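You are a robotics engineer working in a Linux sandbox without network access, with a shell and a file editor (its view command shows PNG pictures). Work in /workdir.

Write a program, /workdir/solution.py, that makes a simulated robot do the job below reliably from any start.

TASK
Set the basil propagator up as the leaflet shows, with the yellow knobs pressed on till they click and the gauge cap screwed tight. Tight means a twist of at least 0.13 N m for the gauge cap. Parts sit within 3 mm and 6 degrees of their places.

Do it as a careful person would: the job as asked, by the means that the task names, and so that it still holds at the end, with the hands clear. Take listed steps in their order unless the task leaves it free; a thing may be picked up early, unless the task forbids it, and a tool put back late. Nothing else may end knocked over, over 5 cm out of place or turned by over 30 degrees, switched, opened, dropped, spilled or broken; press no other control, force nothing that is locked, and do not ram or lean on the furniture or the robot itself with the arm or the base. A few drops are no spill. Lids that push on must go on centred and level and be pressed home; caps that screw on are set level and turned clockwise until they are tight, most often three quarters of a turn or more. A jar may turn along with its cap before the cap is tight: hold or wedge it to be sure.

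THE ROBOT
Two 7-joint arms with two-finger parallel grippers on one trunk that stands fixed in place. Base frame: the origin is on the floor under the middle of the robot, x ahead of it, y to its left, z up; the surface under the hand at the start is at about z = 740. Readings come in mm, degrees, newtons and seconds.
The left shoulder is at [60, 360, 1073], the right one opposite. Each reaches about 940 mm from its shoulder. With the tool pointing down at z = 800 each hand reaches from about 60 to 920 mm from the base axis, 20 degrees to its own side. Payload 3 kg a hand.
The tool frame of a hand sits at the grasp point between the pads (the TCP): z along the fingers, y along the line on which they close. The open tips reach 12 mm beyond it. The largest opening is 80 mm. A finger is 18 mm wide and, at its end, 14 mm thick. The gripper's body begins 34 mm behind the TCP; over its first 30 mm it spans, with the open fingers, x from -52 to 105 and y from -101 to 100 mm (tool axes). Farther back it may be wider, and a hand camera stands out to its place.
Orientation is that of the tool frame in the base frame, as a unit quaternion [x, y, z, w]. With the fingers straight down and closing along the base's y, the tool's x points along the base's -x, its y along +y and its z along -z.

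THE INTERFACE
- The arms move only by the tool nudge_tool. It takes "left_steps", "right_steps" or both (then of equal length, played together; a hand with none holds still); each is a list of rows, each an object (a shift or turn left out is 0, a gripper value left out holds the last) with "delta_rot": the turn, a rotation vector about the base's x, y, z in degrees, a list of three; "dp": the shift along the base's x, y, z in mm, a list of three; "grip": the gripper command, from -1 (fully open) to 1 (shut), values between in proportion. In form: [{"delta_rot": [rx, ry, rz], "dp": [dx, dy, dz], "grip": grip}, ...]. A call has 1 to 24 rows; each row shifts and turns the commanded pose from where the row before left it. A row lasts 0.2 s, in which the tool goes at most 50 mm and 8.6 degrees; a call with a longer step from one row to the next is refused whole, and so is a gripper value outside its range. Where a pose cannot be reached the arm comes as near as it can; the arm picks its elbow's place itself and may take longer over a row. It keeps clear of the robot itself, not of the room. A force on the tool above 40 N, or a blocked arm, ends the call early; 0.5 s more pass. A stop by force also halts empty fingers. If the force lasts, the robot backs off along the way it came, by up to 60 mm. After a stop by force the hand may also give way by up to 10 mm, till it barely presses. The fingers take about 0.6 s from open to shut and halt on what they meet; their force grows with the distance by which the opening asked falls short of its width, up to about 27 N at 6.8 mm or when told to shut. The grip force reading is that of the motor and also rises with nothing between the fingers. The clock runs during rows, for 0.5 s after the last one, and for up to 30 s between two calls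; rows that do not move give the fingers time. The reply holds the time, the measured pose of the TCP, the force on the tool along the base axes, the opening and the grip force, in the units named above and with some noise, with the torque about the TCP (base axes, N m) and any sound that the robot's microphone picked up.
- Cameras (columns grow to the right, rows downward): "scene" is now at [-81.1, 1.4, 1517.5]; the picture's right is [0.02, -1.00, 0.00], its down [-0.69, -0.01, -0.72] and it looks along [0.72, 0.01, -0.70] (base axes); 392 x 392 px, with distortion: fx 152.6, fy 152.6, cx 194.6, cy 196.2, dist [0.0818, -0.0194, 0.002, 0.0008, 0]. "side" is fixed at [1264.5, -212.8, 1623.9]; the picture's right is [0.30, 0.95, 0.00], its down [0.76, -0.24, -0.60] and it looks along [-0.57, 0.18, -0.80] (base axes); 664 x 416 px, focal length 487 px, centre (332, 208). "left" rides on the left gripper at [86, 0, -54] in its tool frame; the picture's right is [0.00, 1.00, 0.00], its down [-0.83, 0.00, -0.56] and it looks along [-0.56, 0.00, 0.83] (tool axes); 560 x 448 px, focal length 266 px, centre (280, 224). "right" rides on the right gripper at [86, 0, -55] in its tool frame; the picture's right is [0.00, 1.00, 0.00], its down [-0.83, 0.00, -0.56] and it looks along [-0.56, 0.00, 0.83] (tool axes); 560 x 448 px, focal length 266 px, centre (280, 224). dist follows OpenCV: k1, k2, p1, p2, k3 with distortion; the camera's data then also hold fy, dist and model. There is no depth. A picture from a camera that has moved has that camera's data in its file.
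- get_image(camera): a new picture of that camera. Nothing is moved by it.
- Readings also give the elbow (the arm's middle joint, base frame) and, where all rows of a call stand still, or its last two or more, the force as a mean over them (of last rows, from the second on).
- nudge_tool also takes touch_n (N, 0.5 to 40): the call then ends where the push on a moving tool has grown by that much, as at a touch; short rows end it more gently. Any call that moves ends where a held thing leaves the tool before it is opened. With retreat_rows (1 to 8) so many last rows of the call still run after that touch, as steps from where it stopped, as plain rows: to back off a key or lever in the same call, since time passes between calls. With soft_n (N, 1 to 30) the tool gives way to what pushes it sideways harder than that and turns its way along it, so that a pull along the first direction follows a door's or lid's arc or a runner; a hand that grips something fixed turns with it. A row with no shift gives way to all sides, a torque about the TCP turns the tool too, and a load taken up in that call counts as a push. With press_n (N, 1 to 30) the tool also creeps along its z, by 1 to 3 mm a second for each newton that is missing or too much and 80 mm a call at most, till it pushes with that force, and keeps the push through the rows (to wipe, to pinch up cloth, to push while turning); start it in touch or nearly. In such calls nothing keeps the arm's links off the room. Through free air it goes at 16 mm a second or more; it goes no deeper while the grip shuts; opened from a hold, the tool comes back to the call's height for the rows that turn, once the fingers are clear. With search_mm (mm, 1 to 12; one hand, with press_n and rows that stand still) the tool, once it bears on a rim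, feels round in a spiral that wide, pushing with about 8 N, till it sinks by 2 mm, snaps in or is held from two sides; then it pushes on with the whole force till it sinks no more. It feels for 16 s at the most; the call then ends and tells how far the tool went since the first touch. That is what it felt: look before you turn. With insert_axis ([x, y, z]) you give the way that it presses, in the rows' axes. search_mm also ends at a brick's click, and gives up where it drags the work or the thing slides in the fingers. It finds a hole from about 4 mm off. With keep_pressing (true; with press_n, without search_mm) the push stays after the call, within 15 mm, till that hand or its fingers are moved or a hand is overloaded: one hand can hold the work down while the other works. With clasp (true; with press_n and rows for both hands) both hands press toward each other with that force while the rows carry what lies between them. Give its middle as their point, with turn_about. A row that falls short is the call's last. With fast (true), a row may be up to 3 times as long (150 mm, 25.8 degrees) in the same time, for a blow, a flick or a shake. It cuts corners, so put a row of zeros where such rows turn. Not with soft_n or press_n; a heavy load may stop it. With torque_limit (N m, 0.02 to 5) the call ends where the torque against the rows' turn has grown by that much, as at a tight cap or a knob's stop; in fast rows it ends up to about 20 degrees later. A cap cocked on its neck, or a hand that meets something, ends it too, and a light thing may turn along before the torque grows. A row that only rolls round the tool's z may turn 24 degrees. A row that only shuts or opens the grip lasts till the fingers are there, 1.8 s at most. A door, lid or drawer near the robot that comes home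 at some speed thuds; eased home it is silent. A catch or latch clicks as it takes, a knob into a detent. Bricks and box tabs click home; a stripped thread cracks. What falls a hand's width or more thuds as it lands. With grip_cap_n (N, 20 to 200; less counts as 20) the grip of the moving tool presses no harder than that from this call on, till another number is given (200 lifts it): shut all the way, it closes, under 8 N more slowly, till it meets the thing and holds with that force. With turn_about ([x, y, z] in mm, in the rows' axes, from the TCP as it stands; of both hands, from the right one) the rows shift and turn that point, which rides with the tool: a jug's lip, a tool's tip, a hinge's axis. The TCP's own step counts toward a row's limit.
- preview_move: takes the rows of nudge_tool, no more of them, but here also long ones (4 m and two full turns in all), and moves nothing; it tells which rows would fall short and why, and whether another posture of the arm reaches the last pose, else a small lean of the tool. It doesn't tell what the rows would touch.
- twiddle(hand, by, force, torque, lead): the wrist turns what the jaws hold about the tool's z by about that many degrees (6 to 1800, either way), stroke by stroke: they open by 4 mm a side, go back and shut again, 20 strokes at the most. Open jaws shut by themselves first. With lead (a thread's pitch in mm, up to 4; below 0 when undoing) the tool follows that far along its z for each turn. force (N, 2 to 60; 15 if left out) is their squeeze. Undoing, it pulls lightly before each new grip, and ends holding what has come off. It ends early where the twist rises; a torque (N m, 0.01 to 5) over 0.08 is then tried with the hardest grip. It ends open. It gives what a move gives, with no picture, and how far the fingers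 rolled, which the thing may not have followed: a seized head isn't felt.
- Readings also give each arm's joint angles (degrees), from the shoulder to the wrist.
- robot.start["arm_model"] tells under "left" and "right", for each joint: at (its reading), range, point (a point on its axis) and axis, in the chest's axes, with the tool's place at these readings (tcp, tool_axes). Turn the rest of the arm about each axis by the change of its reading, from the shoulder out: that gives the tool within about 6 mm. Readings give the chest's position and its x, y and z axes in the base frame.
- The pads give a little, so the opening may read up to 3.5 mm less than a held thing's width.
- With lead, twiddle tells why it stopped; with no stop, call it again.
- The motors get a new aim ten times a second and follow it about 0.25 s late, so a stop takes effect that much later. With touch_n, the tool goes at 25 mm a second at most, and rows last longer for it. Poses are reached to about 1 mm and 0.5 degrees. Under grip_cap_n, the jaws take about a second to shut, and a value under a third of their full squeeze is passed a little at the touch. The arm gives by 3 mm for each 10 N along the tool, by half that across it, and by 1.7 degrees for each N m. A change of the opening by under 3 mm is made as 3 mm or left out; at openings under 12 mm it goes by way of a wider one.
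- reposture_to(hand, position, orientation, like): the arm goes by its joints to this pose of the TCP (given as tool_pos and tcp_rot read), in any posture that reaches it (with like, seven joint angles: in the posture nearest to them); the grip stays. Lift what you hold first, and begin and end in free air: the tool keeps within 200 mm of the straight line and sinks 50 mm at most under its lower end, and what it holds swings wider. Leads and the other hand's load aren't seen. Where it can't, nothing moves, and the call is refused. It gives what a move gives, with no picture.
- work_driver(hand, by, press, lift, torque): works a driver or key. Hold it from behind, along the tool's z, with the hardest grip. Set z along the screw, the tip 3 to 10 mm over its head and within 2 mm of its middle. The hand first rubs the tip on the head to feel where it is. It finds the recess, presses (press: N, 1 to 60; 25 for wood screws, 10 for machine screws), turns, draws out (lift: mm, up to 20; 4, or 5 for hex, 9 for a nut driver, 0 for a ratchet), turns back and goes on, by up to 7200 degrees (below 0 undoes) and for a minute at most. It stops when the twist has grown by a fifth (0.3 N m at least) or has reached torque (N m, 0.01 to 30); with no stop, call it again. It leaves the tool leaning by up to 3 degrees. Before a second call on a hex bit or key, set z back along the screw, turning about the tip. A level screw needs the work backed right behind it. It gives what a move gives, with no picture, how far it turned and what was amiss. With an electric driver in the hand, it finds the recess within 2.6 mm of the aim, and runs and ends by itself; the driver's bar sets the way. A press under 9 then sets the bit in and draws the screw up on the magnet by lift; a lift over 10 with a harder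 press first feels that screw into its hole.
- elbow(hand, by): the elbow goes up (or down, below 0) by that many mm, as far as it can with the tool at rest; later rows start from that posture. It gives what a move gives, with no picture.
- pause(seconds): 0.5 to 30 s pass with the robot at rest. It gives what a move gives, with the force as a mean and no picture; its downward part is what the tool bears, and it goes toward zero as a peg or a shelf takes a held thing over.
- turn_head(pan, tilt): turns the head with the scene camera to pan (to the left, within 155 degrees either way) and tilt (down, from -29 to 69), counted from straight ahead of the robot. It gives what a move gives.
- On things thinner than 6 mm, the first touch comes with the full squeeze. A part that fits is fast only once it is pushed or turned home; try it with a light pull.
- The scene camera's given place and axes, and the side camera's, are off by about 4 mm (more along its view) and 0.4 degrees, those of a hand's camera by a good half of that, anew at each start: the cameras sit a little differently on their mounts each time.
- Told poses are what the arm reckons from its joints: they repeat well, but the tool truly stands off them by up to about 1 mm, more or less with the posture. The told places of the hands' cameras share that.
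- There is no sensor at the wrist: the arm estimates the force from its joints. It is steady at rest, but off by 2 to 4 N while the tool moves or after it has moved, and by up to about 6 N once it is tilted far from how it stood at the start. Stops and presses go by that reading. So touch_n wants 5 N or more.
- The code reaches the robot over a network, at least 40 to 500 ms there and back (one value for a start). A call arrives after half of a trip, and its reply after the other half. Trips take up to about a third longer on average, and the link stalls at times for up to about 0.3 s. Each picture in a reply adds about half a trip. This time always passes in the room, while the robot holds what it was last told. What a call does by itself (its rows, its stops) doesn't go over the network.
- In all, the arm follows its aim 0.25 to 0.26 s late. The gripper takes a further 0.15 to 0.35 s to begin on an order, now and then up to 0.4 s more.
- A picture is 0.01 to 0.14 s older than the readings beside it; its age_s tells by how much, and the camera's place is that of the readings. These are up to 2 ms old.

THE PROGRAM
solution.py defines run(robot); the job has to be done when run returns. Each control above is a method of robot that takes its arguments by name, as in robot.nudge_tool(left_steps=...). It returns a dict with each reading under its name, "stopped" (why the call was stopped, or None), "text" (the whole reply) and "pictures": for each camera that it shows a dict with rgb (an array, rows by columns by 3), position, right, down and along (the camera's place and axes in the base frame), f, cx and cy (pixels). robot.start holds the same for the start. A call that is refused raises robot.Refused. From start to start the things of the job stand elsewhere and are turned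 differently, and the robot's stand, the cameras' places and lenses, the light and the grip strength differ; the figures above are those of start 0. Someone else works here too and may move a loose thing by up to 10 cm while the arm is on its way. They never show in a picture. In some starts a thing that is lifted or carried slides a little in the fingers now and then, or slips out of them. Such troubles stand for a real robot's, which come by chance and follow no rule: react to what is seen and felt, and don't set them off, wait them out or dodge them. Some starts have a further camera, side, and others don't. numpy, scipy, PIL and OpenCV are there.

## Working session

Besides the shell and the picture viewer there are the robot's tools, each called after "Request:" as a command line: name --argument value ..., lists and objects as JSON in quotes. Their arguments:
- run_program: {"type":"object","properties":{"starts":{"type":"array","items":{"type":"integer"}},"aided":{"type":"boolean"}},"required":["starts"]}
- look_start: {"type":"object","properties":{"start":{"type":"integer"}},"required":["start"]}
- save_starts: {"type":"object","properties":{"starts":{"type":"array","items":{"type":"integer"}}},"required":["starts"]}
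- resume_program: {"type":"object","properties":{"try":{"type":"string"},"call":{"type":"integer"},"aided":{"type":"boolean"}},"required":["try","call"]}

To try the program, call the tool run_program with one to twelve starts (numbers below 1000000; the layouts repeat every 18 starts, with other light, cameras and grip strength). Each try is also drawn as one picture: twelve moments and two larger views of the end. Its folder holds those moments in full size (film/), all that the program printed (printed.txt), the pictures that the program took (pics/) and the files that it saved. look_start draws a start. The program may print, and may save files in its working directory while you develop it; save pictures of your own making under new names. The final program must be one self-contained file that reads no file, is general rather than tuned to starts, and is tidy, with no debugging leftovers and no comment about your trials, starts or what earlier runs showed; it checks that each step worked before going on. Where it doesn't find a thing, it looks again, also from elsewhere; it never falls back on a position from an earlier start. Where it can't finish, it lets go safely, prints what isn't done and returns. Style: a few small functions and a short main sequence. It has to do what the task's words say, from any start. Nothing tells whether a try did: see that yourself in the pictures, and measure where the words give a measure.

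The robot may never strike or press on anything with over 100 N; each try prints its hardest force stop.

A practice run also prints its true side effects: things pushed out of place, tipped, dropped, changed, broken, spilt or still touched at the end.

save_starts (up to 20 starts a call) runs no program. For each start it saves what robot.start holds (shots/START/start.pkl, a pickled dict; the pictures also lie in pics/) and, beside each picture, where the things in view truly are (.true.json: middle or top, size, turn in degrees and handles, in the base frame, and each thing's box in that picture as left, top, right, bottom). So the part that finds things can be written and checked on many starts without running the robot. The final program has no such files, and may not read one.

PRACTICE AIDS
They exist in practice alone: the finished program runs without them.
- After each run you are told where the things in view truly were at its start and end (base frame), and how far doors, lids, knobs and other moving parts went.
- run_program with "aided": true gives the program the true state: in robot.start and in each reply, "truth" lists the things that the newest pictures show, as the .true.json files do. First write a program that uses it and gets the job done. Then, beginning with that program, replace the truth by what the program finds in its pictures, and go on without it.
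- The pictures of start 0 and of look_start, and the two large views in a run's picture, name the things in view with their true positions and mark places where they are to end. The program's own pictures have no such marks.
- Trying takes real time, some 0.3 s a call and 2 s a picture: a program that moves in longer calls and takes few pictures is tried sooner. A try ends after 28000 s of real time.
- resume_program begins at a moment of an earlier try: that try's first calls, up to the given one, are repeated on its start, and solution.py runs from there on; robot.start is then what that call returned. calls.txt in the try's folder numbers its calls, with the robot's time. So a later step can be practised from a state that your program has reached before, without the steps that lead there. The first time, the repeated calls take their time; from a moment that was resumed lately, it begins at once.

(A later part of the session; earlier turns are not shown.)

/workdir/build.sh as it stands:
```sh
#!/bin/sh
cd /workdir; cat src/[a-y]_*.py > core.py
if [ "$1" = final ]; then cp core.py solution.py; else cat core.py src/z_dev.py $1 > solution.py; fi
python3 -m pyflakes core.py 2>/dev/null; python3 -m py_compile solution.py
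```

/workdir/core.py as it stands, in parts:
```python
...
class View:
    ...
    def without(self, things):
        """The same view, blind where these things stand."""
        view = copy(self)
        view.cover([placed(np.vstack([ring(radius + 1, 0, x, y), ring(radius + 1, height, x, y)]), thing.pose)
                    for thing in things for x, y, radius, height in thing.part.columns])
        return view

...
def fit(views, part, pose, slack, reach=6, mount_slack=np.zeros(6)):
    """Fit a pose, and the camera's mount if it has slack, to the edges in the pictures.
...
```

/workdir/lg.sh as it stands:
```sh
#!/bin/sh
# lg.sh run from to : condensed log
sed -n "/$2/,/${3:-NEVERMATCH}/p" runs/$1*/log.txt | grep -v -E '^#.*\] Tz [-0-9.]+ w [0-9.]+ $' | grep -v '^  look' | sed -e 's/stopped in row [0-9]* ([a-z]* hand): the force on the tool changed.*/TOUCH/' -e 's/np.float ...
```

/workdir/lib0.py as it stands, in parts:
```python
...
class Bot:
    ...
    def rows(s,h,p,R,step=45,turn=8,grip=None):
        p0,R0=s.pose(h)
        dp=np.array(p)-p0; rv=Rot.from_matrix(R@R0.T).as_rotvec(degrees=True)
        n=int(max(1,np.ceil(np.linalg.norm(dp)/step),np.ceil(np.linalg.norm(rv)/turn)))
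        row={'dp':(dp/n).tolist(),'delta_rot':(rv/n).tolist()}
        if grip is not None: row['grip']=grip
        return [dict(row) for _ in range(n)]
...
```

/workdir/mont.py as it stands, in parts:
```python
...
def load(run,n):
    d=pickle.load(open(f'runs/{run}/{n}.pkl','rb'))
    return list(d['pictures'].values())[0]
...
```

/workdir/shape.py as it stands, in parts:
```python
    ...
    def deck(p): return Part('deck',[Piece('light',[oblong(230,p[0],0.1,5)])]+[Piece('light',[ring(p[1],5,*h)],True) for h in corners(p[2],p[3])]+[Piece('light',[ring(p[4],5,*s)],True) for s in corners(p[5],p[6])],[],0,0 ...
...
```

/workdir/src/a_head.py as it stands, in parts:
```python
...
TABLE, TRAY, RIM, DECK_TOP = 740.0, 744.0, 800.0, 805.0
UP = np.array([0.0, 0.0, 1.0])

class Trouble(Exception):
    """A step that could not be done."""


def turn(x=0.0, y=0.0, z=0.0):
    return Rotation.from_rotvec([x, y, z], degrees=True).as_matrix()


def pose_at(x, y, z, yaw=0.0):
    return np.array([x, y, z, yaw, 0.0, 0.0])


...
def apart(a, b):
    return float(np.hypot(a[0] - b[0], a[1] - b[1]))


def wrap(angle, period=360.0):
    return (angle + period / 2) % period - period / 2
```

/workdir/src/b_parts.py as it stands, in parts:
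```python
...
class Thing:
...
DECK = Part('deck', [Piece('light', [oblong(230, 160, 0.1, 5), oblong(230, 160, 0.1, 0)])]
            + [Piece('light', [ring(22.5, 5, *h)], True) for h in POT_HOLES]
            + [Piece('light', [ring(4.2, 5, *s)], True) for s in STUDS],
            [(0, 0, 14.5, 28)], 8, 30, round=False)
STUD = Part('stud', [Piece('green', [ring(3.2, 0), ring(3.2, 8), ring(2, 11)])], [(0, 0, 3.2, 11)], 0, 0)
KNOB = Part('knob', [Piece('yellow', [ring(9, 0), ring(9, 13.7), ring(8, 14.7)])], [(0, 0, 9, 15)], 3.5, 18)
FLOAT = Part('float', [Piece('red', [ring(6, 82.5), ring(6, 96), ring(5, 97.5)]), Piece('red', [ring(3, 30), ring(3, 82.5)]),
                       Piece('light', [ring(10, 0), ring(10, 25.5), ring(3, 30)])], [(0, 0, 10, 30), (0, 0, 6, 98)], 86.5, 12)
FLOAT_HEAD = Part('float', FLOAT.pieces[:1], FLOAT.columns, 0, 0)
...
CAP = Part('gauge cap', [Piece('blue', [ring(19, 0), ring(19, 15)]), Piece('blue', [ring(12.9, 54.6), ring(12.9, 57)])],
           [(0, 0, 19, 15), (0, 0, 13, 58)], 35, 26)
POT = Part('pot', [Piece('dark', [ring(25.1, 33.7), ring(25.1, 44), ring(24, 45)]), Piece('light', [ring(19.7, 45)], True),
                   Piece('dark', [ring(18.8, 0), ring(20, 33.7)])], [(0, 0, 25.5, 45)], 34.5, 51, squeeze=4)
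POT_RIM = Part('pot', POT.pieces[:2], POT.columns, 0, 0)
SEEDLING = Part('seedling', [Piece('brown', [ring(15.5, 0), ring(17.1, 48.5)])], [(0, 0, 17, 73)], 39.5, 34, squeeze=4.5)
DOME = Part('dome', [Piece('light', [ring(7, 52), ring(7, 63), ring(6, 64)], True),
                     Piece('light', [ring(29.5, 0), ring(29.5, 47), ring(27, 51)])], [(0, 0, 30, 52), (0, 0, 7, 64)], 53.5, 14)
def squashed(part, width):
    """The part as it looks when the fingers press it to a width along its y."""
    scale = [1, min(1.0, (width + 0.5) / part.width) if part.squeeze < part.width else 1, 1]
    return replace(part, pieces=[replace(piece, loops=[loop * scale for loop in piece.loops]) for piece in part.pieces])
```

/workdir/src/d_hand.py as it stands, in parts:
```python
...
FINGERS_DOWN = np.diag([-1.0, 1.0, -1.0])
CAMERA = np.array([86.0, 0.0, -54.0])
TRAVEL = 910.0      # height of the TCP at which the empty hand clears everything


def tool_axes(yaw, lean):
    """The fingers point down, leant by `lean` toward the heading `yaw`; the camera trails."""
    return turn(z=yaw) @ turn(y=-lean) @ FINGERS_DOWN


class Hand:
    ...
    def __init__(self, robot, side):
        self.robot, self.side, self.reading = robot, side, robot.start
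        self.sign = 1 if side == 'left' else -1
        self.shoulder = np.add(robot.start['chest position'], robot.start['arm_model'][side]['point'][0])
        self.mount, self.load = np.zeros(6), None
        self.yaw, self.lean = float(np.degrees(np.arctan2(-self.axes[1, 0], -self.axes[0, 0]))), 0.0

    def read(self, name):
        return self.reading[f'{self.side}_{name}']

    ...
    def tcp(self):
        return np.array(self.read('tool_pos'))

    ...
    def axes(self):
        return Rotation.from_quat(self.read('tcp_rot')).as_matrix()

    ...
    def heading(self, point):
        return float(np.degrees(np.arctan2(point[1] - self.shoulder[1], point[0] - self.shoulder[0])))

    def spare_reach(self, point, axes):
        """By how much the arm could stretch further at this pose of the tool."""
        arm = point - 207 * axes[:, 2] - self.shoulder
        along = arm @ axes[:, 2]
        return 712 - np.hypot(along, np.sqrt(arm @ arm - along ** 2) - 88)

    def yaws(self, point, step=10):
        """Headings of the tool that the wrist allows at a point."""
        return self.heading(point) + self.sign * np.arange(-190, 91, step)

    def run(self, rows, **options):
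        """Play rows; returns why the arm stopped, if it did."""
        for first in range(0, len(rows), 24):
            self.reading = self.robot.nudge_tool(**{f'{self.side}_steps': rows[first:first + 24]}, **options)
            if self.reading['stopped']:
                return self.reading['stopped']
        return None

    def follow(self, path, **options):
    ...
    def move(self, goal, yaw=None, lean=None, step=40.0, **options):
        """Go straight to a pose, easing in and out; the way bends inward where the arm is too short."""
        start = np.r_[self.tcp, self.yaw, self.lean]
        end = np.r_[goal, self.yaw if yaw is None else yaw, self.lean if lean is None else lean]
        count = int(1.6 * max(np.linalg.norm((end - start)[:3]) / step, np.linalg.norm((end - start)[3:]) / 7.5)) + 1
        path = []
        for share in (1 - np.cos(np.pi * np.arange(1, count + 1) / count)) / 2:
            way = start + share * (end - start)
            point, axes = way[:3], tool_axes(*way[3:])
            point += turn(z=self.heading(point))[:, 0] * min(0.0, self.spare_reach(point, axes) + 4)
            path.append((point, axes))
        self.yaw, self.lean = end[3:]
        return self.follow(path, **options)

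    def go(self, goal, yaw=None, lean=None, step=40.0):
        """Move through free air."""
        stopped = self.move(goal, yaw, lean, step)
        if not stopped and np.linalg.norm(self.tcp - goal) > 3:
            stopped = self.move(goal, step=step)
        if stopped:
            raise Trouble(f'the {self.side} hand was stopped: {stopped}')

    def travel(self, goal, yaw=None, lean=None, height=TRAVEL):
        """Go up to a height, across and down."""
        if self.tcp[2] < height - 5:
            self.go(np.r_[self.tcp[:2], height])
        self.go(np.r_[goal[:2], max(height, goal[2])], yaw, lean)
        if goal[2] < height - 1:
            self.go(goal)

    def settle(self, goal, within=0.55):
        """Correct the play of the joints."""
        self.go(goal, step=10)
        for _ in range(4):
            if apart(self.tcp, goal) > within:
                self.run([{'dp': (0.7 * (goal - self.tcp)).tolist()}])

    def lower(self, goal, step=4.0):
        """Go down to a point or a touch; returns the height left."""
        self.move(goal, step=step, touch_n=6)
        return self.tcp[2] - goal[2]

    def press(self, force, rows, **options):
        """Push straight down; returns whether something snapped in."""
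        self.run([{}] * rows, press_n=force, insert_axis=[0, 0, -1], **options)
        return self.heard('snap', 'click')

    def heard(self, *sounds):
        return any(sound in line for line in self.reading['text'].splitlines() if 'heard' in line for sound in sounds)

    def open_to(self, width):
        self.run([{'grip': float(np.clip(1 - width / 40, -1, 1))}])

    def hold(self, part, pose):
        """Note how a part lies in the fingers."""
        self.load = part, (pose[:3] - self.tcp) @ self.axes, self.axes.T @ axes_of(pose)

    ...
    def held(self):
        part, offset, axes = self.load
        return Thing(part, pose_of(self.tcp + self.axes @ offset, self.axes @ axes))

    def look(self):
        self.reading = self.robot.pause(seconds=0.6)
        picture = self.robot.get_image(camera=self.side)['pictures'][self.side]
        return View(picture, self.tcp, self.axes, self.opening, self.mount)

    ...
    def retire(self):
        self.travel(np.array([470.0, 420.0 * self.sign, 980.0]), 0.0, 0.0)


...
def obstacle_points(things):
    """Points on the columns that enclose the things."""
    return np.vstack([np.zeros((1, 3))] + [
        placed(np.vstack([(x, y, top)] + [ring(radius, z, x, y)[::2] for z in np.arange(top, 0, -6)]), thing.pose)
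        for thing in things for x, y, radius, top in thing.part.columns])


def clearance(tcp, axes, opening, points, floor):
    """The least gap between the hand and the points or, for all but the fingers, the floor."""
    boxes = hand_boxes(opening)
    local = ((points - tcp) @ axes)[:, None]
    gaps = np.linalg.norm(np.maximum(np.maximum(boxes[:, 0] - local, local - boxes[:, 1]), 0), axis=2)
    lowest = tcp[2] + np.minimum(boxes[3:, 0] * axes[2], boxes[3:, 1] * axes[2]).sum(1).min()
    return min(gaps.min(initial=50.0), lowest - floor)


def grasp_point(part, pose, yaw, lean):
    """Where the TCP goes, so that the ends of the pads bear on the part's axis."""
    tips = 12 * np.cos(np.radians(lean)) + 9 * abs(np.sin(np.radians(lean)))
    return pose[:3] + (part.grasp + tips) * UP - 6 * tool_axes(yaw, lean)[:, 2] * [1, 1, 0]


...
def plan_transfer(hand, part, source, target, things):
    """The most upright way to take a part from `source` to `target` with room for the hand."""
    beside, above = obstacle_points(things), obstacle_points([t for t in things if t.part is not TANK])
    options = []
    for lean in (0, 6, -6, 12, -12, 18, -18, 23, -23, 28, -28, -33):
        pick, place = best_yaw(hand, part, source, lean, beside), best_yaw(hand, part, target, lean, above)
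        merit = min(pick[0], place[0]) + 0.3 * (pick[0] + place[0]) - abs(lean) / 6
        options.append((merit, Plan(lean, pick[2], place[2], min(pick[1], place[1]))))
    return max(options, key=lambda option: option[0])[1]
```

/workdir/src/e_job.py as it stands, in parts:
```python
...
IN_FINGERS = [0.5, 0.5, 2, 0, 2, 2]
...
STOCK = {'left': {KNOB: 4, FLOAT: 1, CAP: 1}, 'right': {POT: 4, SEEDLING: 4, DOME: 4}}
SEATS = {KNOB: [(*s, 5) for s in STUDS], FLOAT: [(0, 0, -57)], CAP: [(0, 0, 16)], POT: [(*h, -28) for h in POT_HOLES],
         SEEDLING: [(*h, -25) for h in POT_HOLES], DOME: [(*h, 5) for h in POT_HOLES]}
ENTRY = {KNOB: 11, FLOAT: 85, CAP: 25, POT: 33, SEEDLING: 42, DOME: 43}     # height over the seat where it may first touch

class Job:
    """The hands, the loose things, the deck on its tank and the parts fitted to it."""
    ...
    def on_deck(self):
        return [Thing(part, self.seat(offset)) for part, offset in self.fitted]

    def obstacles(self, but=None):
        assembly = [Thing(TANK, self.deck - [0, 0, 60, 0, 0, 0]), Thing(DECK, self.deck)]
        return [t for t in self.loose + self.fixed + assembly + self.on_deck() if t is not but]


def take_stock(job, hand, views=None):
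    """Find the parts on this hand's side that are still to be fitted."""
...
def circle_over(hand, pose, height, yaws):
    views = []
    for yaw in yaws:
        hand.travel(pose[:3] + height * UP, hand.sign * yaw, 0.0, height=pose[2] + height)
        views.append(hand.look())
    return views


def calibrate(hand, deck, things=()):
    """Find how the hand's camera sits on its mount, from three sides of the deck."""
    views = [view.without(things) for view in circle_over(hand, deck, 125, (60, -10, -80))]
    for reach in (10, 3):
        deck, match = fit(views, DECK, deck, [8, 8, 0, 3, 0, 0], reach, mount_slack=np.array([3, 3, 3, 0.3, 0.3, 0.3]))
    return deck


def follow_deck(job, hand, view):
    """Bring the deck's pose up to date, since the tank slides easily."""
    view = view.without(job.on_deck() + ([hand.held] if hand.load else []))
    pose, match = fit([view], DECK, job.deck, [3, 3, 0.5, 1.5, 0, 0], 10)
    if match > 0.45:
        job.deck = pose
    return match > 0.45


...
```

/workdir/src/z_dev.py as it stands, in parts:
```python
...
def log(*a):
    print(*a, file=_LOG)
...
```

View /workdir/v/m.png

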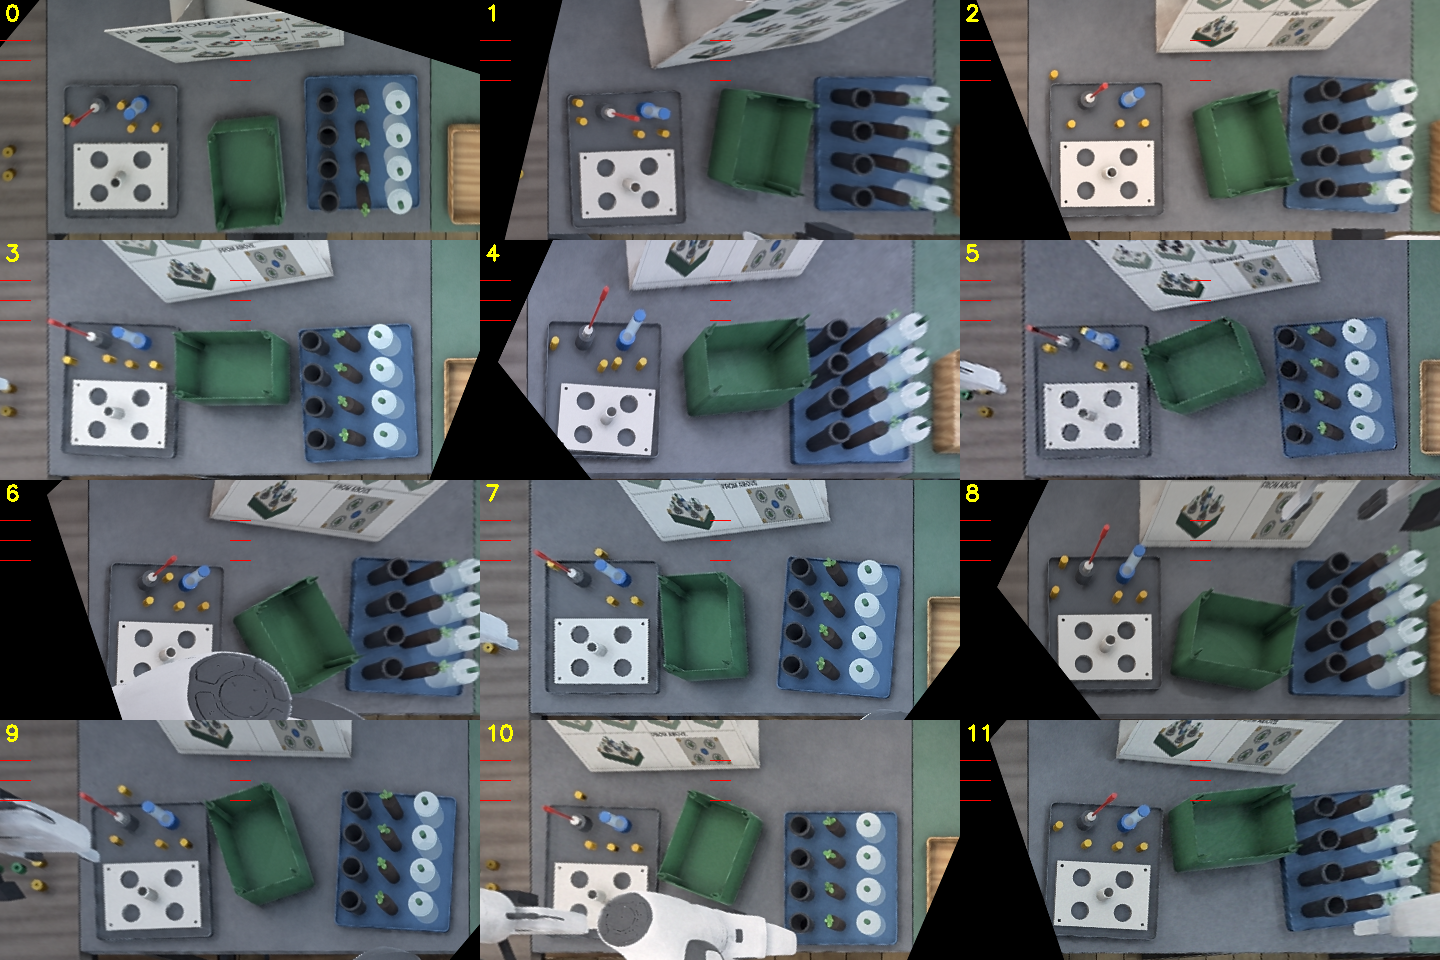

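```bash
cd /workdir; cp -r src src_old; python3 - <<'E'
import re
p='src/a_head.py'; s=open(p).read()
s=s.replace('''class Trouble(Exception):
    """A step that could not be done."""
''','''class Trouble(Exception):
    """A step that could not be done."""


class Lost(Trouble):
    """A part is not where it was seen, or has left the fingers."""
''')
open(p,'w').write(s)

p='src/d_hand.py'; s=open(p).read()
s=s.replace('''        self.mount, self.load = np.zeros(6), None
        self.yaw, self.lean = float(np.degrees(np.arctan2(-self.axes[1, 0], -self.axes[0, 0]))), 0.0
''','''        self.mount, self.load, self.sounds = np.zeros(6), None, ''
        self.yaw, self.lean = self.bearing()
''')
s=s.replace('''    def spare_reach(self, point, axes):''','''    def bearing(self):
        """The tool's measured heading, counted within the wrist's range, and its lean."""
        middle = self.heading(self.tcp) - 50 * self.sign
        yaw = np.degrees(np.arctan2(-self.axes[0, 1], self.axes[1, 1]))
        return middle + wrap(yaw - middle), np.degrees(np.arcsin(-self.axes[2, 0]))

    def spare_reach(self, point, axes):''')
s=s.replace('''    def yaws(self, point, step=10):''','''    def within_reach(self, point, axes, margin=-4):
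        return point + turn(z=self.heading(point))[:, 0] * min(0.0, self.spare_reach(point, axes) - margin)

    def yaws(self, point, step=10):''')
s=s.replace('''    def run(self, rows, **options):
        """Play rows; returns why the arm stopped, if it did."""
        for first in range(0, len(rows), 24):
            self.reading = self.robot.nudge_tool(**{f'{self.side}_steps': rows[first:first + 24]}, **options)
            if self.reading['stopped']:
                return self.reading['stopped']
        return None
''','''    def note(self, reading):
        """Keep a reading and its sounds; returns why the arm stopped, if it did."""
        self.reading = reading
        self.sounds += ' '.join(line for line in reading['text'].splitlines() if 'heard' in line)
        if self.load and ('left the tool' in (reading['stopped'] or '') or self.opening < 2):
            raise Lost(f'the {self.load[0].name} slipped out of the fingers')
        return reading['stopped']

    def run(self, rows, **options):
        for first in range(0, len(rows), 24):
            stopped = self.note(self.robot.nudge_tool(**{f'{self.side}_steps': rows[first:first + 24]}, **options))
            if stopped:
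                return stopped
        return None
''')
s=s.replace('''        start = np.r_[self.tcp, self.yaw, self.lean]
''','''        start = np.r_[self.tcp, self.bearing()]
''')
s=s.replace('''            point, axes = way[:3], tool_axes(*way[3:])
            point += turn(z=self.heading(point))[:, 0] * min(0.0, self.spare_reach(point, axes) + 4)
            path.append((point, axes))
''','''            axes = tool_axes(*way[3:])
            path.append((self.within_reach(way[:3], axes), axes))
''')
s=s.replace('''        """Push straight down; returns whether something snapped in."""
        self.run([{}] * rows, press_n=force, insert_axis=[0, 0, -1], **options)
        return self.heard('snap', 'click')

    def heard(self, *sounds):
        return any(sound in line for line in self.reading['text'].splitlines() if 'heard' in line for sound in sounds)
''','''        """Push straight down while the rows are played."""
        return self.run(rows, press_n=force, insert_axis=[0, 0, -1], **options)

    def heard(self, *sounds):
        return any(sound in self.sounds for sound in sounds)
''')
s=s.replace('''        self.reading = self.robot.pause(seconds=0.6)
''','''        self.note(self.robot.pause(seconds=0.6))
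''')
s=s.replace('''    """The least gap between the hand and the points or, for all but the fingers, the floor."""''','''    """The least gap between the hand and the points, the leaflet or, for all but the fingers, the floor."""''')
s=s.replace('''    lowest = tcp[2] + np.minimum(boxes[3:, 0] * axes[2], boxes[3:, 1] * axes[2]).sum(1).min()
    return min(gaps.min(initial=50.0), lowest - floor)
''','''    walls = [(UP, floor), (np.array([-0.96, 0, 0.28]), 0.28 * TABLE - 0.96 * LEAFLET)]
    return min(gaps.min(initial=50.0), *(tcp @ normal + (boxes[3:] * (normal @ axes)).min(1).sum(1).min() - level
                                         for normal, level in walls))
''')
s=s.replace('''TRAVEL = 910.0      # height of the TCP at which the empty hand clears everything
''','''TRAVEL = 910.0      # height of the TCP at which the empty hand clears everything
LEAFLET = 925.0     # from here on the table is left to the leaflet, which leans back
''')
s=s.replace('''    for lean in (0, 6, -6, 12, -12, 18, -18, 23, -23, 28, -28, -33):
''','''    for lean in (0,) if part is CAP else (0, 6, -6, 12, -12, 18, -18, 23, -23, 28, -28, -33):
''')
open(p,'w').write(s)

p='src/b_parts.py'; s=open(p).read()
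s=s.replace("34.5, 51, squeeze=4)","34.5, 51, squeeze=3)")
open(p,'w').write(s)

p='src/e_job.py'; s=open(p).read()
s=s.replace("FLOAT: [(0, 0, -57)], CAP: [(0, 0, 16)]","FLOAT: [(0, 0, -56)], CAP: [(0, 0, 20)]").replace("(*h, -25)","(*h, -21.5)").replace("CAP: 25,","CAP: 21,").replace("SEEDLING: 42","SEEDLING: 39")
i=s.index('def follow_deck')
s=s[:i]+'''def follow_deck(job, hand, views, carried=None):
    """Bring the deck's pose up to date, since the tank slides easily."""
    views = [view.without(job.on_deck() + ([thing] if thing else [])) for view, thing in zip(views, carried or [None] * 9)]
    pose, match = fit(views, DECK, job.deck, [3, 3, 0.5 * len(views), 1.5, 0, 0], 10)
    if match > 0.45:
        job.deck = pose
    return match > 0.45


# ---------------------------------------------------------------- moving a part

def sight(hand, thing, yaw, lean):
    """Locate a part exactly, from two sides; ends right above it."""
    part = thing.part
    side = min((yaw - 90, yaw + 90), key=lambda y: abs(y - hand.heading(thing.pose) + 50 * hand.sign))
    hand.travel(hand.within_reach(np.r_[thing.pose[:2], TRAVEL], FINGERS_DOWN, 10), side, 0.0)
    views = [hand.look()]
    pose, match = fit(views, part, thing.pose, [3, 3, 0, 0, 0, 0])
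    if match < 0.3:
        raise Lost(f'the {part.name} is not where it was seen')
    top = pose[2] + max(column[3] for column in part.columns)
    hand.travel(np.r_[grasp_point(part, pose, yaw, lean)[:2], top + 45], yaw, lean)
    views.append(hand.look())
    thing.pose, match = fit(views, part, pose, [3, 3, 3, 0, 0, 0])
    if match < 0.3:
        raise Lost(f'the {part.name} is not where it was seen')
    return top


def pick(job, hand, thing, plan):
    part, yaw, lean = thing.part, plan.pick_yaw, plan.lean
    hand.open_to(part.width + 9)
    top = sight(hand, thing, yaw, lean)
    point = grasp_point(part, thing.pose, yaw, lean)
    hand.settle(np.r_[point[:2], top + 20])
    short = hand.lower(point, 8)
    if short > 2:
        hand.run([{'dp': [0, 0, 2]}])
    hand.open_to(max(0, part.width - part.squeeze))
    job.loose.remove(thing)
    across = hand.axes[:, 1]
    hand.hold(part, pose_at(*(thing.pose[:3] + across * ((hand.tcp - thing.pose[:3]) @ across)), yaw))
    log('held', hand.load[1], hand.opening, hand.read('grip_force'), 'short', short)
    fit([hand.look()], squashed(part, hand.opening), hand.held.pose, IN_FINGERS, 5)


def carry(job, hand, foot, yaw):
    """Take the held part over everything on the way and bring its foot to a point."""
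    way = np.linspace(hand.tcp[:2], foot[:2], 12)
    points = obstacle_points(job.obstacles())
    near = np.linalg.norm(points[:, None, :2] - way, axis=2).min(1) < 115
    point = foot - tool_axes(yaw, hand.lean) @ hand.load[1]
    hand.travel(point, yaw, height=point[2] - foot[2] + max(points[near, 2].max(initial=TRAY) + 15, foot[2]))


def line_up(job, hand, offset):
    """Look at the held part and its seat from two heights; returns where the TCP is once the part is seated."""
    part, views, carried = hand.held.part, [], []
    for height in (50, 12):
        hand.go(job.seat(offset)[:3] + (ENTRY[part] + height) * UP - hand.axes @ hand.load[1], step=20)
        views.append(hand.look())
        carried.append(hand.held)
    pose, match = fit(views[1:], squashed(part, hand.opening), hand.held.pose, IN_FINGERS, 6)
    log('in hand', (pose[:3] - hand.held.pose[:3]) @ hand.axes, (pose - hand.held.pose)[4:], round(match, 2))
    if match > 0.4 and np.linalg.norm(pose[:3] - hand.held.pose[:3]) > 2.5:
        hand.hold(part, pose)
    follow_deck(job, hand, views, carried)
    seat = job.seat(offset)
    views = [view.without([thing]) for view, thing in zip(views, carried)]
    if part is KNOB:
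        seat, _ = fit(views, STUD, seat, [1, 1, 0, 0, 0, 0], 4)
    elif part in (SEEDLING, DOME):
        pot, _ = fit(views, POT_RIM, job.seat((*offset[:2], -28)), [1, 1, 1, 0, 0, 0], 4)
        seat[:2] = (seat[:2] + pot[:2]) / 2
    return seat[:3] - hand.axes @ hand.load[1]


def insert(job, hand, offset):
    """Lower the held part to its seat; where it stands up on an edge, try again a little to the side."""
    part = hand.held.part
    for aside in (0, 1.5, -1.5, 3, -3):
        goal = line_up(job, hand, offset) + aside * turn(z=hand.yaw)[:, 0]
        hand.settle(goal + (ENTRY[part] + 3) * UP)
        hand.lower(goal - 1.5 * UP * (part is not SEEDLING))
        log('short', hand.tcp - goal)
        hand.look()
        if hand.tcp[2] - goal[2] < 4.5:
            return
    raise Trouble(f'the {part.name} does not go into its place')


def let_go(hand):
    part, hand.load = hand.load[0], None
    hand.open_to(part.width + 9)
    hand.go(hand.tcp + 45 * UP, step=20)


def press_home(job, hand):
    """Press the held knob on till it clicks."""
    hand.sounds = ''
    hand.press(30, [{}] * 12)
    hand.press(4, [{}] * 6)
    log('pressed', hand.sounds)


def screw_tight(job, hand):
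    """Run the cap down its thread, then tighten it while pressing, so that the tank cannot turn along."""
    load, hand.load = hand.load, None
    yaw = hand.heading(hand.tcp) + 30
    hand.go(hand.tcp, step=10)
    hand.note(hand.robot.twiddle(hand=hand.side, by=1080, force=15, torque=0.08, lead=3))
    for _ in range(6):
        hand.go(hand.tcp, yaw)
        follow_deck(job, hand, [hand.look()])
        hand.settle(np.r_[job.deck[:2], hand.tcp[2]])
        hand.open_to(0)
        hand.press(14, [{}] * 5, keep_pressing=True)
        before = hand.read('torque')[2]
        stopped = hand.press(14, [{'delta_rot': [0, 0, -2]}] * 20, keep_pressing=True, torque_limit=0.3)
        hand.note(hand.robot.pause(seconds=0.5))
        twist = hand.read('torque')[2]
        hand.press(3, [{}] * 4)
        hand.open_to(CAP.width + 12)
        log('twist', before, twist, hand.read('torque')[2], stopped, hand.bearing()[0] - yaw)
        if stopped and twist - hand.read('torque')[2] > 0.2:
            break
    hand.yaw, hand.load = hand.bearing()[0], load


def install(job, hand, part, offset):
    seat = job.seat(offset)
    plans = [(plan_transfer(hand, part, t.pose, seat, job.obstacles(t)), t) for t in job.loose if t.part is part]
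    plan, thing = max(plans, key=lambda p: min(p[0].gap, 8) - abs(p[0].lean) / 20)
    log('INSTALL', part.name, offset, np.array([plan.lean, plan.pick_yaw, plan.place_yaw, plan.gap]), thing.pose)
    if plan.gap < 4 and part is KNOB:
        park(job, hand, FLOAT)
        plan = plan_transfer(hand, part, thing.pose, seat, job.obstacles(thing))
        log(plan)
    pick(job, hand, thing, plan)
    carry(job, hand, seat[:3] + (ENTRY[part] + 50) * UP, plan.place_yaw)
    insert(job, hand, offset)
    if part is KNOB:
        press_home(job, hand)
    if part is CAP:
        screw_tight(job, hand)
    let_go(hand)
    job.fitted.append((part, offset))
    view = hand.look()
    follow_deck(job, hand, [view])
    fit([view], {POT: POT_RIM, FLOAT: FLOAT_HEAD}.get(part, part), job.seat(offset), [2, 2, 3, 0, 0, 0], 6)


def park(job, hand, part):
    thing = next(t for t in job.loose if t.part is part)
    plan = plan_transfer(hand, part, thing.pose, job.spare, job.obstacles(thing))
    pick(job, hand, thing, plan)
    carry(job, hand, job.spare[:3] + 12 * UP, plan.place_yaw)
    fit([hand.look()], part, hand.held.pose, IN_FINGERS)
    hand.lower(hand.tcp - 14 * UP)
    pose = hand.held.pose
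    let_go(hand)
    pose, _ = fit([hand.look()], part, pose, [2, 2, 1, 0, 2, 2])
    job.loose.append(Thing(part, pose))


'''
open(p,'w').write(s)
E
sed -i "s/SEEDLING = Part(\(.*\)\[(0, 0, 17, 73)\]/SEEDLING = Part(\1[(0, 0, 17, 73)]/" src/b_parts.py
cat > x/e2.py <<'E'
def _run(robot):
    job = Job(robot); left, right = job.left, job.right
    job.deck = pose_at(631.7, -95.4, 800, 90.6)
    job.fitted = [(KNOB, o) for o in SEATS[KNOB]] + [(FLOAT, SEATS[FLOAT][0])]
    left.go(left.tcp + 40 * UP)
    job.deck = calibrate(left, job.deck, job.on_deck())
    job.loose = [Thing(CAP, pose_at(835, 148.5, 744))]
    install(job, left, CAP, SEATS[CAP][0])
    left.retire()
    job.deck = calibrate(right, pose_at(*job.deck[:2], RIM, job.deck[3]), job.on_deck())
    take_stock(job, right)
    for part in (POT, SEEDLING, DOME):
        for offset in sorted(SEATS[part], key=lambda o: -apart(job.seat(o), right.shoulder)):
            install(job, right, part, offset)
    circle_over(right, job.deck, 160, (0, -80))
    right.retire()
E
./build.sh x/e2.py
```

```text
(no output)
```

Request:
resume_program --try "012_start9" --call 241 --aided true

```text
start 9: the program crashed; ended at 869 s after 366 calls; force stops 0; side effects: herb knob0 on the floor; herb plug2 is still touched; picture: runs/014_start9/film.png
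truly, at the start (base frame, mm): propagator tank middle [761.0, -92.0, 778.0], turned -162.0 degrees; planting deck middle [653.0, 192.0, 758.0], turned -88.0 degrees; level float middle [831.0, 248.0, 796.0], turned -88.0 degrees; seedling pot middle [625.0, -309.0, 766.0], turned -94.0 degrees; basil seedling middle [620.0, -391.0, 780.0], turned 176.0 degrees; clear dome middle [615.0, -476.0, 776.0], turned -94.0 degrees; seedling pot middle [703.0, -314.0, 766.0], turned -94.0 degrees; basil seedling middle [698.0, -396.0, 780.0], turned -149.0 degrees; clear dome middle [692.0, -481.0, 776.0], turned -94.0 degrees; seedling pot middle [781.0, -319.0, 766.0], turned -94.0 degrees; basil seedling middle [776.0, -401.0, 780.0], turned -114.0 degrees; clear dome middle [770.0, -485.0, 776.0], turned -94.0 degrees; seedling pot middle [858.0, -324.0, 766.0], turned -94.0 degrees; basil seedling middle [853.0, -405.0, 780.0], turned -79.0 degrees; clear dome middle [848.0, -490.0, 776.0], turned -94.0 degrees; locking knob middle [908.0, 258.0, 747.0], turned 150.0 degrees
truly, at the end (base frame, mm): propagator tank middle [631.0, -94.0, 778.0], turned -90.0 degrees; planting deck middle [632.0, -94.0, 814.0], turned -90.0 degrees; level float middle [630.0, -93.0, 793.0], turned -118.0 degrees; seedling pot middle [673.0, -41.0, 794.0], turned -31.0 degrees; basil seedling middle [673.0, -42.0, 811.0], turned -153.0 degrees; clear dome middle [615.0, -476.0, 776.0], turned -94.0 degrees; seedling pot middle [592.0, -42.0, 794.0], turned -26.0 degrees; basil seedling middle [591.0, -42.0, 811.0], turned -144.0 degrees; clear dome middle [692.0, -481.0, 776.0], turned -94.0 degrees; seedling pot middle [591.0, -147.0, 794.0], turned -85.0 degrees; basil seedling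 middle [775.0, -401.0, 788.0], turned -114.0 degrees; clear dome middle [770.0, -485.0, 776.0], turned -94.0 degrees; seedling pot middle [673.0, -147.0, 794.0], turned -97.0 degrees; basil seedling middle [672.0, -147.0, 811.0], turned -86.0 degrees; clear dome middle [848.0, -490.0, 776.0], turned -94.0 degrees; locking knob middle [680.0, -215.0, 9.0], turned -161.0 degrees
Traceback (most recent call last):
  File "solution.py", line 880, in run
    _run(_Robot(robot))
    ~~~~^^^^^^^^^^^^^^^
  File "solution.py", line 897, in _run
    install(job, right, part, offset)
    ~~~~~~~^^^^^^^^^^^^^^^^^^^^^^^^^^
  File "solution.py", line 714, in install
    carry(job, hand, seat[:3] + (ENTRY[part] + 50) * UP, plan.place_yaw)
    ~~~~~^^^^^^^^^^^^^^^^^^^^^^^^^^^^^^^^^^^^^^^^^^^^^^^^^^^^^^^^^^^^^^^
  File "solution.py", line 627, in carry
    hand.travel(point, yaw, height=point[2] - foot[2] + max(points[near, 2].max(initial=TRAY) + 15, foot[2]))
    ~~~~~~~~~~~^^^^^^^^^^^^^^^^^^^^^^^^^^^^^^^^^^^^^^^^^^^^^^^^^^^^^^^^^^^^^^^^^^^^^^^^^^^^^^^^^^^^^^^^^^^^^^
  File "solution.py", line 403, in travel
    self.go(np.r_[self.tcp[:2], height])
    ~~~~~~~^^^^^^^^^^^^^^^^^^^^^^^^^^^^^
  File "solution.py", line 394, in go
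    stopped = self.move(goal, yaw, lean, step)
  File "solution.py", line 390, in move
    return self.follow(path, **options)
           ~~~~~~~~~~~^^^^^^^^^^^^^^^^^
  File "solution.py", line 376, in follow
    return self.run([{'dp': (b - a).tolist(), 'delta_rot': Rotation.from_matrix(s @ r.T).as_rotvec(degrees=True).tolist()}
           ~~~~~~~~^^^^^^^^^^^^^^^^^^^^^^^^^^^^^^^^^^^^^^^^^^^^^^^^^^^^^^^^^^^^^^^^^^^^^^^^^^^^^^^^^^^^^^^^^^^^^^^^^^^^^^^
  File "solution.py", line 368, in run
    stopped = self.note(self.robot.nudge_tool(**{f'{self.side}_steps': rows[first:first + 24]}, **options))
  File "solution.py", line 363, in note
    raise Lost(f'the {self.load[0].name} slipped out of the fingers')
<run_path>.Lost: the seedling slipped out of the fingers
```

```bash
cd /workdir; ./lg.sh 014 'INSTALL gauge' 'Traceback' 170 | grep -v "fit deck" | sed -e "s/{'press_n.*}//" ; grep "^#" runs/014*/log.txt | tail -4 | cut -c1-220
```

```text
INSTALL gauge cap (0, 0, 20) [ 0. 0. -38.5 -99. ] [835. 148.5 744.]
 fit gauge cap v[4] -> [835.4 148. 744.] d [ 0.4 -0.5 0.] m 0.94 
 fit gauge cap v[4, 5] -> [835.3 148. 743.4] d [-0.1 -0.1 -0.6] m 0.95 
held [-3.6 -0. 46.9] 28.2 26.1 short -0.004207080760352255
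 fit gauge cap v[6] -> [834.8 149. 744. 0. 0.5 -0.3] d [-0.5 -0.2 0.5 0. 0.5 -0.3] m 0.88 
 fit gauge cap v[8] -> [630.8 -94. 853.5 -38.7 -0.2 -0.4] d [-0.1 0.8 0.7 0. 0. -0.4] m 0.80 
in hand [ 0.5 0.6 -0.7] [ 0. -0.4] 0.8
#34 369.0 l n11  [628.8, -93.4, 868.9] F [0.6, 0.6, 1.3] Tz 0.17 w 28.2 TOUCH
short [ 0.2 -0.5 2.2]
#38 436.9 twidd l n0 {'by': 1080, 'force': 15, 'torque': 0.08, 'lead': 3} [629.7, -91.9, 863.6] F [-0.2, 0.1, 0.1] Tz -0.06 w 43.9 fingers rolled: 678.0|strokes: 8|stoppe
#47 452.7 l n20  [631.2, -93.7, 863.2] F [-1.5, 0.5, 1.2] Tz 0.03 w 27.2 stopped in 
twist 0.06 0.03 0.06 stopped in row 10 (left hand): the torque grew by the amount asked; the commanded pose is now the measured one -15.106639443090017
#61 467.4 l n20  [631.6, -93.5, 861.7] F [-1.2, 1.6, 0.5] Tz -0.21 w 26.2 stopped in
twist -0.07 -0.19 -0.06 stopped in row 6 (left hand): the torque grew by the amount asked; the commanded pose is now the measured one -7.194084661137154
#71 478.3 l n20  [632.6, -94.0, 859.3] F [-0.3, 1.8, 0.5] Tz -0.04 w 26.2 stopped in
twist 0.03 -0.03 0.02 stopped in row 6 (left hand): the torque grew by the amount asked; the commanded pose is now the measured one -7.194092060058068
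#83 491.2 l n20  [631.8, -93.9, 857.7] F [-0.9, 0.9, 0.6] Tz -0.21 w 26.2 stopped in
twist -0.1 -0.24 -0.11 stopped in row 6 (left hand): the torque grew by the amount asked; the commanded pose is now the measured one -7.081079785791957
#93 502.5 l n20  [633.2, -94.9, 854.8] F [-0.8, 1.0, 0.4] Tz 0.0 w 25.8 stopped in r
twist -0.19 0.0 0.0 stopped in row 5 (left hand): the torque grew by the amount asked; the commanded pose is now the measured one -6.512836274995635
#103 513.7 l n20  [633.5, -95.1, 852.0] F [-0.7, 1.3, 1.4] Tz 0.03 w 26.2 stopped in
twist -0.01 0.05 -0.13 stopped in row 6 (left hand): the torque grew by the amount asked; the commanded pose is now the measured one -6.854229421007759
 fit gauge cap v[16] -> [631.7 -94.4 815.8] d [-0.3 0.1 -4.2] m 0.82 
 detect pot v[20, 21] [([625.0, -309.0, 744.0, 0.0], 0.8), ([703.0, -313.0, 744.0, 0.0], 0.77), ([780.0, -318.0, 744.0, 0.0], 0.71), ([859.0, -322.0, 744.0, 0.0], 0.71), 
 detect seedling v[20, 21] [([622.0, -391.0, 744.0, 0.0], 0.93), ([700.0, -395.0, 744.0, 0.0], 0.91), ([779.0, -400.0, 744.0, 0.0], 0.83), ([857.0, -404.0, 744.0, 0.0], 0
 detect dome v[20, 21] [([693.0, -479.0, 744.0, 0.0], 0.79), ([771.0, -484.0, 744.0, 0.0], 0.7), ([616.0, -475.0, 744.0, 0.0], 0.68), ([848.0, -488.0, 744.0, 0.0], 0.61),
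INSTALL pot (53, -41, -28) [ 0. -44.8 17.6 13.9] [ 625.3 -308.6 744.]
 fit pot v[22] -> [ 625.3 -308.7 744.] d [ 0.1 -0.1 0.] m 0.86 
 fit pot v[22, 23] -> [ 625.4 -308.4 743.6] d [ 0.1 0.3 -0.4] m 0.87 
held [-0.6 0. 46.8] 49.6 3.7 short 0.4852547624004728
 fit pot v[24] -> [ 625.6 -308.2 743.2 -44.8 -0.4 -0.5] d [ 0.4 0.3 -0.4 0. -0.4 -0.5] m 0.76 
 fit pot v[26] -> [671. -41.3 817. 17.8 -0.5 0.1] d [-0.8 -0.7 0.5 0. -0.1 -0.1] m 0.72 
in hand [ 1. -0.4 -0.5] [-0.1 -0.1] 0.72
#151 585.1 r n16  [672.2, -40.7, 818.3] F [-1.9, 1.7, -0.1] Tz 0.19 w 49.6 TOUCH
short [-0.1 0.1 1.1]
 fit pot v[28] -> [672.4 -40.8 772.] d [-0.9 0.3 1.8] m 0.98 
INSTALL pot (-53, -41, -28) [ 6. -17.3 -20.9 9.2] [ 858.9 -322. 744.]
 fit pot v[29] -> [ 859.3 -323. 744.] d [ 0.5 -1. 0.] m 0.76 
 fit pot v[29, 30] -> [ 859.2 -322.8 743.5] d [-0.1 0.2 -0.5] m 0.82 
#171 611.1 r n1 [858.2, -322.7, 791.7] F [-1.7, 1.9, 2.5] Tz 0.17 w 48.3 stopped in row 1 (right hand): the held thing left the tool; the commanded pose is now the measur
held [ 4. 0. 48.1] 48.3 1.4 short 0.7665796022463383
 fit pot v[31] -> [ 858.3 -322.6 743.8 -17.3 -0.1 -0.3] d [-0.8 0.5 0.4 0. -0.1 -0.3] m 0.75 
 fit pot v[33] -> [ 672.1 -145.3 815.7 -20.8 0.6 1. ] d [-1.8 1.1 0.1 0. 0.5 1.1] m 0.45 
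in hand [ 2.1 0.4 -0.3] [0.5 1.1] 0.45
short [-0. -0.4 -0.9]
 fit pot v[35] -> [ 672.7 -146.4 771.8] d [-0.6 0.3 -0.2] m 0.99 
INSTALL pot (53, 41, -28) [ 0. 24.2 91. 7.5] [ 703. -313.1 744.]
 fit pot v[36] -> [ 703.6 -313.4 744.] d [ 0.6 -0.3 0.] m 0.87 
 fit pot v[36, 37] -> [ 703.4 -313.4 743.5] d [-0.3 0.1 -0.5] m 0.81 
held [-0.1 0. 46.8] 50.0 7.3 short 0.3134219561408145
 fit pot v[38] -> [ 703.9 -313.4 743.3 24.2 0.3 -0.6] d [ 0.5 -0. -0.2 0. 0.2 -0.6] m 0.80 
 fit pot v[40] -> [591.6 -41.3 816.7 91.7 0.8 0.3] d [ 0.6 -0.3 -0.4 0. 0.6 0.1] m 0.71 
in hand [ 0.3 -0.6 0.4] [0.6 0.1] 0.71
short [-0.1 0.3 -0.1]
 fit pot v[42] -> [592.6 -42. 771.7] d [ 1. -1.6 -0.] m 0.99 
INSTALL pot (-53, 41, -28) [ 0. 3.4 11.9 7.5] [ 780.5 -317.6 744.]
 fit pot v[43] -> [ 781.5 -318.2 744.] d [ 1.1 -0.6 0.] m 0.83 
 fit pot v[43, 44] -> [ 781.3 -318.1 743.6] d [-0.2 0.2 -0.4] m 0.90 
held [ 0.7 -0. 46.4] 50.0 5.0 short 0.029641329204423528
 fit pot v[45] -> [ 781.3 -318.2 743.4 3.4 0.2 -0.6] d [ 0. -0.3 -0.2 0. 0.2 -0.6] m 0.84 
 fit pot v[47] -> [ 590.9 -146. 817. 11.8 -0. -0.4] d [-0.1 -0.4 0.1 0. 0.2 -0.2] m 0.76 
in hand [ 0.2 -0.4 -0.1] [ 0.2 -0.2] 0.76
short [ 0.5 0.1 -0.1]
 fit pot v[49] -> [ 591.6 -147.1 771.8] d [ 0.4 -0.5 -0.2] m 0.96 
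INSTALL seedling (53, -41, -21.5) [ 0. -3.1 27.5 1. ] [ 621.5 -390.6 744.]
 fit seedling v[50] -> [ 620.7 -389.1 744.] d [-0.9 1.5 0.] m 0.84 
 fit seedling v[50, 51] -> [ 620.6 -390.4 746.] d [-0.1 -1.3 2.] m 0.83 
held [ 0.2 0. 51.4] 29.9 2.5 short -0.3158414889202277
 fit seedling v[52] -> [ 620.1 -390.4 747.6 -3.1 -0.3 -1.7] d [-0.5 -0.3 1.6 0. -0.3 -1.7] m 0.81 
 fit seedling v[54] -> [673.1 -41.6 830.9 27.3 0.6 0.1] d [ 0.1 -0.6 0.5 0. 0.9 -0.2] m 0.61 
in hand [ 0.1 -0.6 -0.5] [ 0.9 -0.2] 0.61
 fit pot v[53, 54] -> [673. -40.8 772.] d [-0.8 -0.4 -0.1] m 1.00 
short [ 0.1 -0.1 -0.1]
 fit seedling v[56] -> [673.7 -41.2 777.3] d [-0.2 -0.8 -1.3] m 0.39 
INSTALL seedling (-53, -41, -21.5) [ 6. -3.2 -10.8 1.3] [ 857.4 -404.4 744.]
 fit seedling v[57] -> [ 854.6 -403.4 744.] d [-2.9 1.1 0.] m 0.86 
 fit seedling v[57, 58] -> [ 854.3 -404.7 745.9] d [-0.2 -1.3 1.9] m 0.82 
held [ 5. -0. 52.5] 30.3 1.6 short 0.4008583396953327
 fit seedling v[59] -> [ 854.4 -404.8 747.1 -3.2 -0.2 -1.9] d [ 0.1 0. 1.2 0. -0.3 -1.9] m 0.88 
 fit seedling v[61] -> [ 674.7 -145.7 831. -10.8 -0.1 -1.1] d [ 0.4 0.4 1.2 0. -0.4 -1. ] m 0.70 
in hand [-0.4 0.4 -1.2] [-0.4 -1. ] 0.7
 fit pot v[60, 61] -> [ 672.8 -146.7 772.2] d [-0.7 -0.1 -0.3] m 1.00 
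short [ 0.3 0. -0.1]
 fit seedling v[63] -> [ 675.1 -146.9 775.4] d [ 1.7 -0.2 -3.6] m 0.23 
INSTALL seedling (53, 41, -21.5) [ 0. -3.1 1. 1. ] [ 700.1 -395.2 744.]
 fit seedling v[64] -> [ 698.7 -394.1 744.] d [-1.4 1.1 0.] m 0.85 
 fit seedling v[64, 65] -> [ 698.6 -395.3 746.] d [-0.1 -1.2 2.] m 0.87 
held [ 0.1 -0. 51.6] 29.9 2.1 short 0.006315713183084881
 fit seedling v[66] -> [ 698.4 -395.4 746.9 -3.1 -0.1 -1.7] d [-0.2 0.2 1. 0. -0.1 -1.7] m 0.81 
 fit seedling v[68] -> [591.4 -39.4 830.6 0.8 0.5 -1.5] d [ 0. 0.1 0.8 0. 0.2 -1.4] m 0.68 
in hand [-0. 0.1 -0.8] [ 0.2 -1.4] 0.68
 fit pot v[67, 68] -> [592.3 -41.3 772.1] d [ 1. -1.2 -0.2] m 0.99 
short [ 0.4 -0.3 -0.4]
 fit seedling v[70] -> [591.2 -41.4 777.9] d [-0.5 -0.7 -1.3] m 0.29 
INSTALL seedling (-53, 41, -21.5) [ 0. -3.2 21.8 1. ] [ 779.1 -399.9 744.]
 fit seedling v[71] -> [ 776.5 -399. 744.] d [-2.6 0.9 0.] m 0.86 
 fit seedling v[71, 72] -> [ 776.5 -399.8 746.] d [ 0. -0.9 2.] m 0.83 
held [ 0.1 0. 51.8] 29.9 2.4 short 0.27527861085673067
 fit seedling v[73] -> [ 776.4 -399.8 747. -3.2 -0.4 -1.8] d [-0.1 -0.1 1. 0. -0.4 -1.8] m 1.00 
#366 868.8 r n6 [776.2, -400.1, 805.8] F [-1.3, 1.1, -1.1] Tz -0.02 w 29.6 stopped in row 1 (right hand): the held thing left the tool; the commanded pose is now the meas
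Traceback (most recent call last):
#361 863.2 nudge r n1  [776.3, -399.4, 837.1] F [-1.9, 1.4, 1.9] Tz 0.14 w 42.8 
#362 865.7 nudge r n8 {'touch_n': 6} [776.2, -400.0, 797.8] F [-1.4, 1.2, 0.3] Tz 0.15 w 42.8 
#363 866.9 nudge r n1  [776.2, -400.0, 797.8] F [-1.3, 1.0, 0.3] Tz 0.15 w 29.9 
#366 868.8 nudge r n6  [776.2, -400.1, 805.8] F [-1.3, 1.1, -1.1] Tz -0.02 w 29.6 stopped in row 1 (right hand): the held thing left the tool; the commanded pose is now the measured one
```

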